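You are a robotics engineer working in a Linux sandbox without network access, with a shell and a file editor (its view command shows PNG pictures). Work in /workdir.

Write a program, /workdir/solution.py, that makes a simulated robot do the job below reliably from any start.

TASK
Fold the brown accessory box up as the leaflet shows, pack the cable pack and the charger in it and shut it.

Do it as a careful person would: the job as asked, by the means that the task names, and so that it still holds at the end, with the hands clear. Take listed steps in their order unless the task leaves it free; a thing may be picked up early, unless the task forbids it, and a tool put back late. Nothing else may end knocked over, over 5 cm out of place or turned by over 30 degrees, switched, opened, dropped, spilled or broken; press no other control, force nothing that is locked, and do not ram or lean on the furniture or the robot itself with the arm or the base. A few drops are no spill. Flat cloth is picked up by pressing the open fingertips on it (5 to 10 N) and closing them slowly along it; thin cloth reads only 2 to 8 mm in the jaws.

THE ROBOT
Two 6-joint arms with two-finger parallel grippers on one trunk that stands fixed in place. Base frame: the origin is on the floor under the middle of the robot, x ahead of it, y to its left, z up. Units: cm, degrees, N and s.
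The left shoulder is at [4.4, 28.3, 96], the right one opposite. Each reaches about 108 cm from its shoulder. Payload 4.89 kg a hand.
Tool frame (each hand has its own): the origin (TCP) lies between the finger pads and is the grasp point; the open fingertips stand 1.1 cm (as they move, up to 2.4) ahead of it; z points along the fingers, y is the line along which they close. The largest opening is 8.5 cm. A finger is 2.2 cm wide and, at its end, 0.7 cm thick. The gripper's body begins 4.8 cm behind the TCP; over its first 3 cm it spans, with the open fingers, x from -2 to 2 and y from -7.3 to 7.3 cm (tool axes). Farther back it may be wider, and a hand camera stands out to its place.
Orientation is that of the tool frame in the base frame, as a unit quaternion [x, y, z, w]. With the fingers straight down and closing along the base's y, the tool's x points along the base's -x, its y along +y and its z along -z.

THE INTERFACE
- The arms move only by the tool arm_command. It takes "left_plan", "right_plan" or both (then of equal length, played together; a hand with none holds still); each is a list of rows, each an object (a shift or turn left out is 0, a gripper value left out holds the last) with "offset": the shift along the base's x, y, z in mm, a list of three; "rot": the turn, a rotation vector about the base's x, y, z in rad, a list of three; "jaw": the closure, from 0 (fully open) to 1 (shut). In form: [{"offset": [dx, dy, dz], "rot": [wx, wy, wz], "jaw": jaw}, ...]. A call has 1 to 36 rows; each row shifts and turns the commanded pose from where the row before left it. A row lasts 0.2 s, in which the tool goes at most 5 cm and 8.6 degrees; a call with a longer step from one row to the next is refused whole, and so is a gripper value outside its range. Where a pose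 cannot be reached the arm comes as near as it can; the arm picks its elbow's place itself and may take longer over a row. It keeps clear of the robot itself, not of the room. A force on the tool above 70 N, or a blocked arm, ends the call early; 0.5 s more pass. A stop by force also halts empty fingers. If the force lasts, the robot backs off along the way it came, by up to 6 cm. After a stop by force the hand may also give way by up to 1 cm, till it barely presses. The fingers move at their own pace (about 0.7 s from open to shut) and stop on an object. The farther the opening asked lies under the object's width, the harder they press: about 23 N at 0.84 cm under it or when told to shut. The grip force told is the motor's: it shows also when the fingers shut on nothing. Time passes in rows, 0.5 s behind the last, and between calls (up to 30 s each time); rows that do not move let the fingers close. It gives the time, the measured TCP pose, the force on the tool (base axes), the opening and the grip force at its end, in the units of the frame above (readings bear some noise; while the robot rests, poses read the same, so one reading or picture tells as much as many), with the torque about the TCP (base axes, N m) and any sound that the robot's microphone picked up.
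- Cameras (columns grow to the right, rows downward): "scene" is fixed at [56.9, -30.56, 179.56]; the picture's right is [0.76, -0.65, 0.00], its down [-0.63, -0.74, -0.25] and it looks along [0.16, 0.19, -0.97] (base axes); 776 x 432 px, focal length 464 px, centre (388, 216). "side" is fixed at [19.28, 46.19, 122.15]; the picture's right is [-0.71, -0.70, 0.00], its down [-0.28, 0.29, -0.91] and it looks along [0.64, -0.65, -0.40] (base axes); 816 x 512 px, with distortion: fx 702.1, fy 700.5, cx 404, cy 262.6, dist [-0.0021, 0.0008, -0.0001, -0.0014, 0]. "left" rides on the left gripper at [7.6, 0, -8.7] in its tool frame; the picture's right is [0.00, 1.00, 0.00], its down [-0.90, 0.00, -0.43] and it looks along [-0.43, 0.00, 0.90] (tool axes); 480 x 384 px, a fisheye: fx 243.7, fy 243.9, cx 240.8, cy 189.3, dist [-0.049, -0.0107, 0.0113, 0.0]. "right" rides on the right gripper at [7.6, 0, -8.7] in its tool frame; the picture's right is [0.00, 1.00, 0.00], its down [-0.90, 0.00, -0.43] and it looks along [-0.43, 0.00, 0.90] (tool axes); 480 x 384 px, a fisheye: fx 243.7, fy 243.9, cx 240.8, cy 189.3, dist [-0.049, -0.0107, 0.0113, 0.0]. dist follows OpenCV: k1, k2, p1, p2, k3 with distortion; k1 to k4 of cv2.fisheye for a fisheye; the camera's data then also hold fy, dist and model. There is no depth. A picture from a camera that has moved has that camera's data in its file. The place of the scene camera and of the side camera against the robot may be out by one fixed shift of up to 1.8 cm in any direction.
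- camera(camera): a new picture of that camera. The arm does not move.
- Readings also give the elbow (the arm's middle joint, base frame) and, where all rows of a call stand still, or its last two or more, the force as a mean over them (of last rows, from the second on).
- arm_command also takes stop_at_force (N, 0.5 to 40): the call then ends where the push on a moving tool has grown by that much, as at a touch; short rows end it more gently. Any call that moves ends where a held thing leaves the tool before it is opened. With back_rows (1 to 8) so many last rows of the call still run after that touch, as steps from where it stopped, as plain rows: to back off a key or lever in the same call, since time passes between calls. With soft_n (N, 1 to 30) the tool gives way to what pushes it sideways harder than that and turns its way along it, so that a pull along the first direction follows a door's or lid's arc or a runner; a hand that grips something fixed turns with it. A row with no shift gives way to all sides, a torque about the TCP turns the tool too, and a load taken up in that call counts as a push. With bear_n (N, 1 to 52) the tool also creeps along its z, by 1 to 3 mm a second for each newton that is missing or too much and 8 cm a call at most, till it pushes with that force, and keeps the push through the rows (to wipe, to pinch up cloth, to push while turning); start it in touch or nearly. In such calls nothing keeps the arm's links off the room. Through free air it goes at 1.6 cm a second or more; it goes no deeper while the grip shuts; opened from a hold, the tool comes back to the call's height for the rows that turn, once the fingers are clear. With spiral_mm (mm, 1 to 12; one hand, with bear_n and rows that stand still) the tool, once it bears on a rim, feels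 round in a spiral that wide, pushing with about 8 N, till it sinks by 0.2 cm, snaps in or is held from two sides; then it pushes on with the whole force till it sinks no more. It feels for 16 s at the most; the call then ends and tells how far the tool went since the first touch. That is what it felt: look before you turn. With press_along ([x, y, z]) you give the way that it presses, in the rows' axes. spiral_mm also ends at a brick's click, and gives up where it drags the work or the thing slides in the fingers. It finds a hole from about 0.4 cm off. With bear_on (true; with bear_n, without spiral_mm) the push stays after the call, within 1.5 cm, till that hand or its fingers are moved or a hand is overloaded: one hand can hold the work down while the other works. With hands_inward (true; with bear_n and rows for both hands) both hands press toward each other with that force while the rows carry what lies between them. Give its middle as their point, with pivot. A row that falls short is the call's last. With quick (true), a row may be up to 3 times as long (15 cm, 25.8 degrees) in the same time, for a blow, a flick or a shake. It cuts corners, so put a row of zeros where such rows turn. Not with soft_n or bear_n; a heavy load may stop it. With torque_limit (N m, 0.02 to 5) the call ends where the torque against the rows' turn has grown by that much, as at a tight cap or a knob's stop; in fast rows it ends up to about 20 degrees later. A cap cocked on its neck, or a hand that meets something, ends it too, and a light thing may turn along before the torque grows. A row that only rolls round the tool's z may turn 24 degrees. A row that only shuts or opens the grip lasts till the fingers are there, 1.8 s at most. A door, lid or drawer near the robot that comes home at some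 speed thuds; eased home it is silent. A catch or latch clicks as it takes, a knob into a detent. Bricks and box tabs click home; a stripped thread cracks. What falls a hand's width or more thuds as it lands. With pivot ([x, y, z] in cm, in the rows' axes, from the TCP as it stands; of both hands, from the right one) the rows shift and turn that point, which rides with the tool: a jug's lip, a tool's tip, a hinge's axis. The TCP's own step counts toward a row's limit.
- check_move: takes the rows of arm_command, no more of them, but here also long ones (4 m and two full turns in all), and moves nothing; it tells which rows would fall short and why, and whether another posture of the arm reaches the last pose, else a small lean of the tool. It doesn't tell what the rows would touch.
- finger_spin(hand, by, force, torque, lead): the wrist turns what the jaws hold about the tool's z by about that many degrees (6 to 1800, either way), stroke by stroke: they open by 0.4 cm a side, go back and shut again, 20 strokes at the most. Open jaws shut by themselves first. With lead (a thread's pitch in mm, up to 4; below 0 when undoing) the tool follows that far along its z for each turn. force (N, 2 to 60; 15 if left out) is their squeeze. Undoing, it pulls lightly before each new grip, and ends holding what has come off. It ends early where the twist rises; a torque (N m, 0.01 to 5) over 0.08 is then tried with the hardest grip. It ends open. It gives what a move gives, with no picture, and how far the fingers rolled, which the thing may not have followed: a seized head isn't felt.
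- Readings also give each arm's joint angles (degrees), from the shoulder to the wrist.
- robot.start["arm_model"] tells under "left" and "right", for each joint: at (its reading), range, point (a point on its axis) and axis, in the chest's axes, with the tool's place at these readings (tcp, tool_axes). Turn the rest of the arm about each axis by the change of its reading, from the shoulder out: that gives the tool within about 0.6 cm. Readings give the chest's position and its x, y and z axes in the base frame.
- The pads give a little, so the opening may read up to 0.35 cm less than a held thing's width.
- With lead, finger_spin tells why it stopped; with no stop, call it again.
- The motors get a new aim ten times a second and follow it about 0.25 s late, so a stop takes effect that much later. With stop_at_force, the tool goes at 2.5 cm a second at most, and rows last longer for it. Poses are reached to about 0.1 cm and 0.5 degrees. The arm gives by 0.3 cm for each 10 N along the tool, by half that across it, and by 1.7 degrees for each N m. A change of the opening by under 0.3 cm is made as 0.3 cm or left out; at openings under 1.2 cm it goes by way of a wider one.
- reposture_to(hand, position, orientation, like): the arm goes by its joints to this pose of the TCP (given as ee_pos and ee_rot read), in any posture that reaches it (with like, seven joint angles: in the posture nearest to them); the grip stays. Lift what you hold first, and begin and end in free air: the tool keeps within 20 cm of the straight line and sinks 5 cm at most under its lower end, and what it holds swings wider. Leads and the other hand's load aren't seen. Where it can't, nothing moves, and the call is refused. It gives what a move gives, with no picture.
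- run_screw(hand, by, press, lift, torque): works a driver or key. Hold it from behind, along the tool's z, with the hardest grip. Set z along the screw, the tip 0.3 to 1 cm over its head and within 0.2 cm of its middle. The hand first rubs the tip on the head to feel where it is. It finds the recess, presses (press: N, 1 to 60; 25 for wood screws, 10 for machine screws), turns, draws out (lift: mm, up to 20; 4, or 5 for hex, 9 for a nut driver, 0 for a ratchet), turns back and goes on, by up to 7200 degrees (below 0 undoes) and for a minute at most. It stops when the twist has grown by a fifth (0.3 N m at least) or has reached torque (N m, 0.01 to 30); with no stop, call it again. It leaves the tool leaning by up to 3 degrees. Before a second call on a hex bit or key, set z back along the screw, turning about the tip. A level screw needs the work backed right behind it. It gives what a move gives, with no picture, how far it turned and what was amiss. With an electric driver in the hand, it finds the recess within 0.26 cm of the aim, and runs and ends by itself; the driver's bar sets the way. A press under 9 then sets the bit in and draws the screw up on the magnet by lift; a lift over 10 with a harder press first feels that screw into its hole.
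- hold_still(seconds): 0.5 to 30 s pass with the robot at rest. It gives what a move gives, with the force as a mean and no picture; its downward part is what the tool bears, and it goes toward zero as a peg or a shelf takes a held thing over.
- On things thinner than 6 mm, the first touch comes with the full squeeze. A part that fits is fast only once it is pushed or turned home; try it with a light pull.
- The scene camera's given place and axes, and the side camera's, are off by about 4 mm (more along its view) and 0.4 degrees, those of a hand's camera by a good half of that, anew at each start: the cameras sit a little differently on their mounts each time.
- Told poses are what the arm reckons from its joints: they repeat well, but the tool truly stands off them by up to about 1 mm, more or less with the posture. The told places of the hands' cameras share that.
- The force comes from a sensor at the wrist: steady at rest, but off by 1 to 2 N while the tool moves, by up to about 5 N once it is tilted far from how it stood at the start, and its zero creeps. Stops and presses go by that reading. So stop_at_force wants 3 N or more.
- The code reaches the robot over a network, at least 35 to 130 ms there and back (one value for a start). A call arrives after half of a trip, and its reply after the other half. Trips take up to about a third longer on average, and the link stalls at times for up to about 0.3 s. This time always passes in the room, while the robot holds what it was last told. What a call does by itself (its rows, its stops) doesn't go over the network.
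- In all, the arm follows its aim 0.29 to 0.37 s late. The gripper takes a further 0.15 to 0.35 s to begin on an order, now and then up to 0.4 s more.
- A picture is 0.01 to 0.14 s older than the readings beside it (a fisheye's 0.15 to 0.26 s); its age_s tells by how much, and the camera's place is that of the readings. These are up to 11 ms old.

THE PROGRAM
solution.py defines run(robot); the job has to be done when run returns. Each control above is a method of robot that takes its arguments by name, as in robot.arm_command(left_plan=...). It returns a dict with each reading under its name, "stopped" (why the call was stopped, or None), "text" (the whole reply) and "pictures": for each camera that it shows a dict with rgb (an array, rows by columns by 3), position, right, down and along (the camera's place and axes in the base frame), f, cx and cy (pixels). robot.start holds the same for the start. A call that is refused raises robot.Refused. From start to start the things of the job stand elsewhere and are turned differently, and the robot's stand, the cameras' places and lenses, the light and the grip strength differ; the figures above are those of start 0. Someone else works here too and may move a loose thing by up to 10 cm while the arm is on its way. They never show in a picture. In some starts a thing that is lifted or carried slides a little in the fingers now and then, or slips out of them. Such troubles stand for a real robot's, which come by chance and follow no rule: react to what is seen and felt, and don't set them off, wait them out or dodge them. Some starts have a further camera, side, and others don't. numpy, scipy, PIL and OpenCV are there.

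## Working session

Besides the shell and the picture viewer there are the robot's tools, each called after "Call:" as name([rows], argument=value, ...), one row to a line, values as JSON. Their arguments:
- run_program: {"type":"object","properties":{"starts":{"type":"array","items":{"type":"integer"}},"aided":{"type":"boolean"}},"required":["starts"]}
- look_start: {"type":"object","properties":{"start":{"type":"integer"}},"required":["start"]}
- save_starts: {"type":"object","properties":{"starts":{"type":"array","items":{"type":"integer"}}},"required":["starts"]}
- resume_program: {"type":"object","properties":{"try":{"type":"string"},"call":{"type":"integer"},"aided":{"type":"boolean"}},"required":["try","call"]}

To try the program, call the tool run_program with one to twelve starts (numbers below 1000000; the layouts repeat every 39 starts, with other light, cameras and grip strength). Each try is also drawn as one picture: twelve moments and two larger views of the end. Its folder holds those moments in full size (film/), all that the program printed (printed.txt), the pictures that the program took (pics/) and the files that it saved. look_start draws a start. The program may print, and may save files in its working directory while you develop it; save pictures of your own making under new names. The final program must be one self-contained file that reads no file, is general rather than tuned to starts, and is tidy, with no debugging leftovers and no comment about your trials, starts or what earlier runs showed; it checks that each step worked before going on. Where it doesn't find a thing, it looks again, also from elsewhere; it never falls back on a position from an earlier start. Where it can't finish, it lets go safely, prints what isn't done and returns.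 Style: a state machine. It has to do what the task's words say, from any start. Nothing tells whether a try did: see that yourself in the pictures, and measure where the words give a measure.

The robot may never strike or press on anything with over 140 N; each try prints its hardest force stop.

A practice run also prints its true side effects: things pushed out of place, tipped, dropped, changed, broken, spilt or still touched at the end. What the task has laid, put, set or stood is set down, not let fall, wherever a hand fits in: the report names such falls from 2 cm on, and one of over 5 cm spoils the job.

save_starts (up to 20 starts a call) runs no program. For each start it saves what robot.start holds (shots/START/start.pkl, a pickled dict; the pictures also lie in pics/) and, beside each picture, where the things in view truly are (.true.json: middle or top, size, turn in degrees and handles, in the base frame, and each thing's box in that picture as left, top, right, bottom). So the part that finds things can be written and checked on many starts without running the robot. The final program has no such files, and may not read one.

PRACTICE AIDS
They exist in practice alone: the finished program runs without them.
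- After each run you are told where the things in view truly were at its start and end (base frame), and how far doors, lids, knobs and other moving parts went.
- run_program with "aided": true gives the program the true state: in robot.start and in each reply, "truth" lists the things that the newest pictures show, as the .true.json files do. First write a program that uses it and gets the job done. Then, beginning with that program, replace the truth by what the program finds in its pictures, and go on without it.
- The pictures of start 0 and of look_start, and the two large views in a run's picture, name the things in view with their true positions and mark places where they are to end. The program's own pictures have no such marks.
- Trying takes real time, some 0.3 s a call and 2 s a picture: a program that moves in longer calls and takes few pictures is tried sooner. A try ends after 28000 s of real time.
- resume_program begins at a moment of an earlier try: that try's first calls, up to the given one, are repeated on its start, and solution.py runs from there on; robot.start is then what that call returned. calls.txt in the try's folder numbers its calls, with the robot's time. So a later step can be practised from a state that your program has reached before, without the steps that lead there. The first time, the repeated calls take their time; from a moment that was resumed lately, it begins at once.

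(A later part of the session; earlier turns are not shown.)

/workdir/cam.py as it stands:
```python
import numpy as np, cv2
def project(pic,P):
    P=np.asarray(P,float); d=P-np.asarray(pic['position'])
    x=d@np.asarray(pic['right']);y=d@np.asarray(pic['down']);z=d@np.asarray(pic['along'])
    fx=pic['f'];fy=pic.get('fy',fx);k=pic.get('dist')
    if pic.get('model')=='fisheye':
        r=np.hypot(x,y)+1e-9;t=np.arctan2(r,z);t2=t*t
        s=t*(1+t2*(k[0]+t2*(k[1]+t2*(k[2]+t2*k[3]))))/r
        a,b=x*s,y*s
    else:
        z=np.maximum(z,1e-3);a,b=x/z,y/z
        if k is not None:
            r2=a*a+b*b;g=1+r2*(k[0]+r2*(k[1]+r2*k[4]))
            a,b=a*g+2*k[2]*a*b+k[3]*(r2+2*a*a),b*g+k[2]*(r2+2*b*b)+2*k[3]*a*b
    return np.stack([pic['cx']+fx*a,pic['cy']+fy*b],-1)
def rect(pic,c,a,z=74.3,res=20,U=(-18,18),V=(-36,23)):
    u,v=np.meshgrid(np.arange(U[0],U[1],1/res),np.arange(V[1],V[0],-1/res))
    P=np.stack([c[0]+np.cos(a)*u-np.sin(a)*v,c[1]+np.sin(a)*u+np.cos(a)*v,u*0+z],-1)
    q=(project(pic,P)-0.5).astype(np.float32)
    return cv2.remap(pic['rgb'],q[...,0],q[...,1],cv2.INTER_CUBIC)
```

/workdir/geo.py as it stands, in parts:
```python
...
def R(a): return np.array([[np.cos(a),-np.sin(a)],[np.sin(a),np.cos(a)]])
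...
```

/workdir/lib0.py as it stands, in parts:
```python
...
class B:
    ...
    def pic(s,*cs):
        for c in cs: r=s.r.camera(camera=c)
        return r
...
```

```bash
cd /workdir && cat tab.py geo.py; python - <<'E'
import pickle,json
s=pickle.load(open('shots/19/start.pkl','rb'))
print([k for k in s]); 
for h in('left','right'): print([ (j['at'],j['range']) for j in s['arm_model'][h]['joints']] if 'joints' in s['arm_model'][h] else s['arm_model'][h])
print({k:(v if k!='rgb' else v.shape) for k,v in s['pictures']['left'].items()})
import glob
print(glob.glob('shots/19/pics/*'))
t=json.load(open(glob.glob('shots/19/pics/*scene.true.json')[0]))
for x in (t if isinstance(t,list) else t['things'])[:5]: print(x)
E
```

```text
import json,pickle,glob
import numpy as np
for s in range(39):
    T={}
    for f in glob.glob(f'shots/{s}/pics/*.true.json'):
        for t in json.load(open(f))['things']: T[t['name']]=t
    d=pickle.load(open(f'shots/{s}/start.pkl','rb'))
    b=T['brown accessory box']
    print(s,b['centre'],b['size'],b['yaw'],'|',T['cable pack']['centre'][:2],T['cable pack']['size'],T['cable pack']['yaw'],'|',T['charger']['centre'][:2],T['charger']['size'],T['charger']['yaw'],d['chest position'][2],len(d['pictures']), d['pictures']['scene']['rgb'].shape[:2],d['pictures']['left']['rgb'].shape[:2])
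    if s==0: print(list(T))
import json,pickle,glob
import numpy as np, cv2
def truth(s):
    T={}
    for f in glob.glob(f'shots/{s}/pics/*.true.json'):
        for t in json.load(open(f))['things']: T[t['name'].replace('brown accessory box ','')]=t
    return T
Ts=[truth(s) for s in range(39)]
def pts(T):
    P={}
    for n,t in T.items():
        if 'pivot' in t:
            P[n+' pivot']=t['pivot'][:2];P[n+' centre']=t['centre'][:2]
            if 'handles' in t: P[n+' handle']=t['handles'][0][:2]
    P['c']=T['brown accessory box']['centre'][:2]
    P['inside']=T['inside']['top'][:2]
    return {k:np.array(v) for k,v in P.items()}
def R(a): return np.array([[np.cos(a),-np.sin(a)],[np.sin(a),np.cos(a)]])
poses=[(np.array(T['brown accessory box']['centre'][:2]),np.radians(T['brown accessory box']['yaw']-180)) for T in Ts]
Ps=[pts(T) for T in Ts]
for it in range(5):
    M={}
    for P,(c,a) in zip(Ps,poses):
        for k,p in P.items(): M.setdefault(k,[]).append(R(a).T@(p-c))
    M={k:np.mean(v,0) for k,v in M.items()}
    d=M['lid flap pivot']-M['front wall pivot']; e=np.arctan2(d[0],-d[1])
    M={k:R(-e)@(v-M['c']) for k,v in M.items()}
    poses=[]
    for P in Ps:
        A=np.array([M[k] for k in P]);B=np.array(list(P.values()))
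        a0,b0=A.mean(0),B.mean(0);H=(A-a0).T@(B-b0)
        a=np.arctan2(H[0,1]-H[1,0],H[0,0]+H[1,1]);poses.append((b0-R(a)@a0,a))
if __name__=='__main__':
    for k in sorted(M): print(k,M[k].round(2))
    pickle.dump(poses,open('poses.pkl','wb'))
['stopped', 'text', 'time_s', 'left_ee_pos', 'left_ee_rot', 'left_ft_force', 'left_wrist_torque', 'left_grip_width', 'left_finger_force', 'left_joint angles', 'left_elbow', 'right_ee_pos', 'right_ee_rot', 'right_ft_force', 'right_wrist_torque', 'right_grip_width', 'right_finger_force', 'right_joint angles', 'right_elbow', 'chest position', 'chest axes', 'pictures', 'arm_model']
{'at': [3.09, 13.36, 0.0, 95.1, 108.48, 89.98, 3.1], 'range': [[-170.0, 170.0], [-95.0, 112.0], [0.0, 0.0], [2.0, 164.0], [-66.0, 273.0], [-170.0, 170.0], [-175.0, 175.0]], 'point': [[6.0, 42.0, 0.0], [5.26, 28.22, 0.0], [5.26, 28.22, 0.0], [15.77, 40.77, 41.35], [52.9, 38.77, 28.94], [52.22, 26.09, 28.94], [62.21, 25.55, 18.94]], 'axis': [[0.0, 0.0, -1.0], [0.0539, 0.9985, 0.0], [0.0, 0.0, 0.0], [0.0539, 0.9985, 0.0], [-0.0539, -0.9985, 0.0], [0.9985, -0.0539, 0.0005], [-0.0005, 0.0003, 1.0]], 'slides': [False, False, False, False, False, False, False], 'tcp': [62.21, 25.54, 4.74], 'tool_axes': [[-1.0, -0.0001, -0.0005], [-0.0001, 1.0, -0.0003], [0.0005, -0.0003, -1.0]]}
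{'at': [-8.17, 18.34, 0.0, 90.05, 108.43, 90.1, -8.17], 'range': [[-170.0, 170.0], [-95.0, 112.0], [0.0, 0.0], [2.0, 164.0], [-66.0, 273.0], [-170.0, 170.0], [-175.0, 175.0]], 'point': [[6.0, -42.0, 0.0], [7.96, -28.34, 0.0], [7.96, -28.34, 0.0], [19.34, -43.21, 40.34], [56.16, -48.5, 27.97], [57.96, -35.93, 27.97], [67.87, -37.37, 17.98]], 'axis': [[0.0, 0.0, 1.0], [0.1422, 0.9898, 0.0], [0.0, 0.0, 0.0], [0.1422, 0.9898, 0.0], [-0.1422, -0.9898, 0.0], [-0.9898, 0.1422, -0.0007], [0.0004, -0.0019, -1.0]], 'slides': [False, False, False, False, False, False, False], 'tcp': [67.87, -37.39, 3.77], 'tool_axes': [[-1.0, 0.0, -0.0004], [0.0, 1.0, -0.0019], [0.0004, -0.0019, -1.0]]}
{'position': array([ 54.59,  25.43, 109.37]), 'right': array([-5.e-04,  1.e+00, -7.e-04]), 'down': array([9.033e-01, 8.000e-04, 4.291e-01]), 'along': array([ 4.291e-01, -4.000e-04, -9.033e-01]), 'f': 243.7, 'cx': 240.8, 'cy': 189.3, 'fy': 243.9, 'dist': array([-0.049 , -0.0107,  0.0113,  0.    ]), 'model': 'fisheye', 'age_s': 0.221, 'rgb': (384, 480, 3)}
['shots/19/pics/000_scene.png', 'shots/19/pics/000_left.json', 'shots/19/pics/000_left.png', 'shots/19/pics/000_side.true.json', 'shots/19/pics/000_scene.json', 'shots/19/pics/000_scene.true.json', 'shots/19/pics/000_right.true.json', 'shots/19/pics/000_right.png', 'shots/19/pics/000_left.true.json', 'shots/19/pics/000_side.json', 'shots/19/pics/000_right.json', 'shots/19/pics/000_side.png']
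{'name': 'brown accessory box', 'centre': [67.8, -17.6, 74.1], 'size': [20.3, 16.3, 0.3], 'yaw': -178.0, 'tilt': 0, 'foot_top_z': [74.0, 74.3], 'box': [276, 207, 373, 317]}
{'name': 'cable pack', 'centre': [75.3, 26.3, 75.0], 'size': [4.5, 10.5, 2.0], 'yaw': 67.0, 'tilt': 0, 'foot_top_z': [74.0, 76.0], 'box': [509, 213, 535, 263]}
{'name': 'brown accessory box inside', 'top': [67.8, -17.7, 74.3], 'size': [17.6, 12.6], 'yaw': -178.0}
{'name': 'charger', 'centre': [62.7, 13.4, 75.1], 'size': [4.4, 6.6, 2.3], 'yaw': 91.0, 'tilt': 0, 'foot_top_z': [74.0, 76.3], 'box': [436, 184, 464, 217]}
{'name': 'brown accessory box lid', 'centre': [68.5, -38.7, 74.1], 'moves': 'turns', 'axis': [-1.0, -0.04, 0.0], 'pivot': [68.3, -31.0, 74.1], 'now': 0.0, 'shut_open': [90.0, 0.0], 'box': [188, 239, 279, 346]}
```

```bash
cd /workdir && cat > t1.py <<'E'
import pickle,numpy as np,cv2
from PIL import Image,ImageDraw
from cam import project
def ortho(pic,z=74,res=2.6):
    y,x=np.meshgrid(np.arange(65,-80,-1/res),np.arange(125,35,-1/res))
    P=np.stack([x,y,x*0+z],-1);q=(project(pic,P)-.5).astype(np.float32)
    return cv2.remap(pic['rgb'],q[...,0],q[...,1],cv2.INTER_LINEAR)
ims=[]
for s in range(39):
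    d=pickle.load(open(f'shots/{s}/start.pkl','rb'))
    im=Image.fromarray(ortho(d['pictures']['scene']));ImageDraw.Draw(im).text((3,3),str(s),fill='red');ims.append(np.array(im))
ims.append(ims[0]*0)
Image.fromarray(np.vstack([np.hstack(ims[i:i+5]) for i in range(0,40,5)])).save('v/a.png')
E
python t1.py; python - <<'E'
from geo import *
for s,(T,(c,a)) in enumerate(zip(Ts,poses)):
    o=[]
    for n in('cable pack','charger'):
        p=np.array(T[n]['centre'][:2]);d=p-[6,42]; az=np.degrees(np.arctan2(d[1],d[0]))
        o.append('%3.0f,%3.0f d%3.0f rel%4.0f'%(*p,np.hypot(*d),(T[n]['yaw']+90-az+90)%180-90))
    l=T.get('leaflet'); 
    sg=1 if np.cos(a)>0 else -1
    e=c+R(a)@np.array([-17,4])*sg
    print(s,'%3.0f,%3.0f %4.0f'%(*c,np.degrees(a)),'L%3.0f'%np.hypot(*(e-[6,42])),'|',*o,'|',l and (l['centre'][:2],l['yaw']))
E
```

```text
0  83,-26   -7 L 87 |  86, 13 d 85 rel  27  71, 13 d 71 rel -41 | None
1  70, -8  -20 L 64 |  81, 22 d 78 rel  -7  63, 19 d 61 rel  84 | None
2  75,-22  166 L 78 |  91, 21 d 87 rel  69  66, 14 d 66 rel  84 | None
3  82,-27  -11 L 86 |  94, 11 d 94 rel -27  77,  4 d 80 rel  13 | None
4  84, -9  -23 L 76 |  91, 17 d 88 rel -57  75, 21 d 72 rel -12 | None
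5  64,-30  -26 L 75 |  78, -4 d 85 rel -61  56,  9 d 60 rel  39 | None
6  66,-19  -20 L 69 |  87,  3 d 90 rel  70  66,  8 d 69 rel  42 | ([98.4, -25.9], -86.0)
7  73, -8   19 L 72 |  88, 16 d 86 rel  83  69, 26 d 65 rel -57 | None
8  84,-23   -3 L 86 |  87, 17 d 85 rel  69  69, -2 d 77 rel  -6 | None
9  75,-23    5 L 81 |  89,  2 d 92 rel -82  72,  6 d 75 rel -73 | None
10  75,-22  -18 L 77 |  86, 12 d 86 rel  17  59, 27 d 55 rel -63 | None
11  73,-24   -3 L 79 |  86, 14 d 85 rel  78  73,  2 d 78 rel  66 | None
12  77,-12   -8 L 72 |  90, 22 d 86 rel  36  66, 16 d 66 rel -71 | None
13  76,-18   -2 L 76 |  80, 21 d 77 rel -33  64, 19 d 63 rel  60 | None
14  85,-17  -13 L 81 |  82, 11 d 82 rel -67  80, 23 d 76 rel -62 | None
15  82,-14  -29 L 77 |  92, 14 d 90 rel   3  78, 14 d 77 rel  40 | None
16  81,-23    9 L 86 |  86, 21 d 82 rel  17  86,  3 d 89 rel -11 | None
17  68,-22   12 L 78 |  77, 13 d 77 rel  68  66, 20 d 64 rel -59 | None
18  76,-16  -24 L 74 |  83, 22 d 80 rel  39  68,  6 d 72 rel  14 | None
19  68,-18    2 L 72 |  75, 26 d 71 rel -10  63, 13 d 64 rel  28 | None
20  76,-20    8 L 80 |  75, 15 d 74 rel  18  60,  3 d 67 rel -49 | None
21  74,-15   14 L 76 |  85, 15 d 84 rel -28  63,  9 d 65 rel  -9 | None
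22  81, -8  -11 L 73 |  88, 30 d 83 rel  54  68, 19 d 66 rel  31 | None
23  73, -7  -24 L 66 |  84, 31 d 79 rel -80  65, 20 d 63 rel  70 | None
24  73, -3   19 L 68 |  82, 30 d 77 rel  54  69, 25 d 66 rel  66 | None
25  80,-25    9 L 86 |  85, 16 d 84 rel -33  97,  1 d100 rel  82 | None
26  76, -5   19 L 72 |  77, 32 d 72 rel -74  66, 20 d 64 rel -27 | None
27  81,-21    4 L 83 |  99, 12 d 97 rel -16  77,  5 d 80 rel  35 | None
28  70,-13   -7 L 69 |  79, 17 d 77 rel -64  68, 16 d 67 rel  80 | None
29  78,-12  -14 L 73 |  95, 13 d 94 rel  73  77, 25 d 73 rel  44 | None
30  81,-12  -38 L 76 |  92, 21 d 89 rel  -3  72, 21 d 69 rel -47 | None
31  77, -5  -25 L 68 |  83, 28 d 78 rel  38  64, 12 d 65 rel  41 | None
32  72, -2    7 L 65 |  65, 31 d 60 rel  17  81, 22 d 78 rel -22 | None
33  81, -7  -12 L 72 |  89, 21 d 85 rel -47  74, 19 d 72 rel  41 | None
34  85,-12  -20 L 78 |  86, 17 d 84 rel   4  96, 30 d 91 rel -24 | None
35  83,-11   10 L 79 |  91, 17 d 89 rel  30  79, 15 d 78 rel -89 | None
36  77, -9    5 L 72 |  91, 27 d 86 rel  58  80, 24 d 77 rel -83 | None
37  74,-22   25 L 85 |  88, 33 d 83 rel -20  71, 16 d 70 rel -21 | None
38  74,-30    6 L 86 |  86, -5 d 92 rel  26  68, 13 d 68 rel -23 | None
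```

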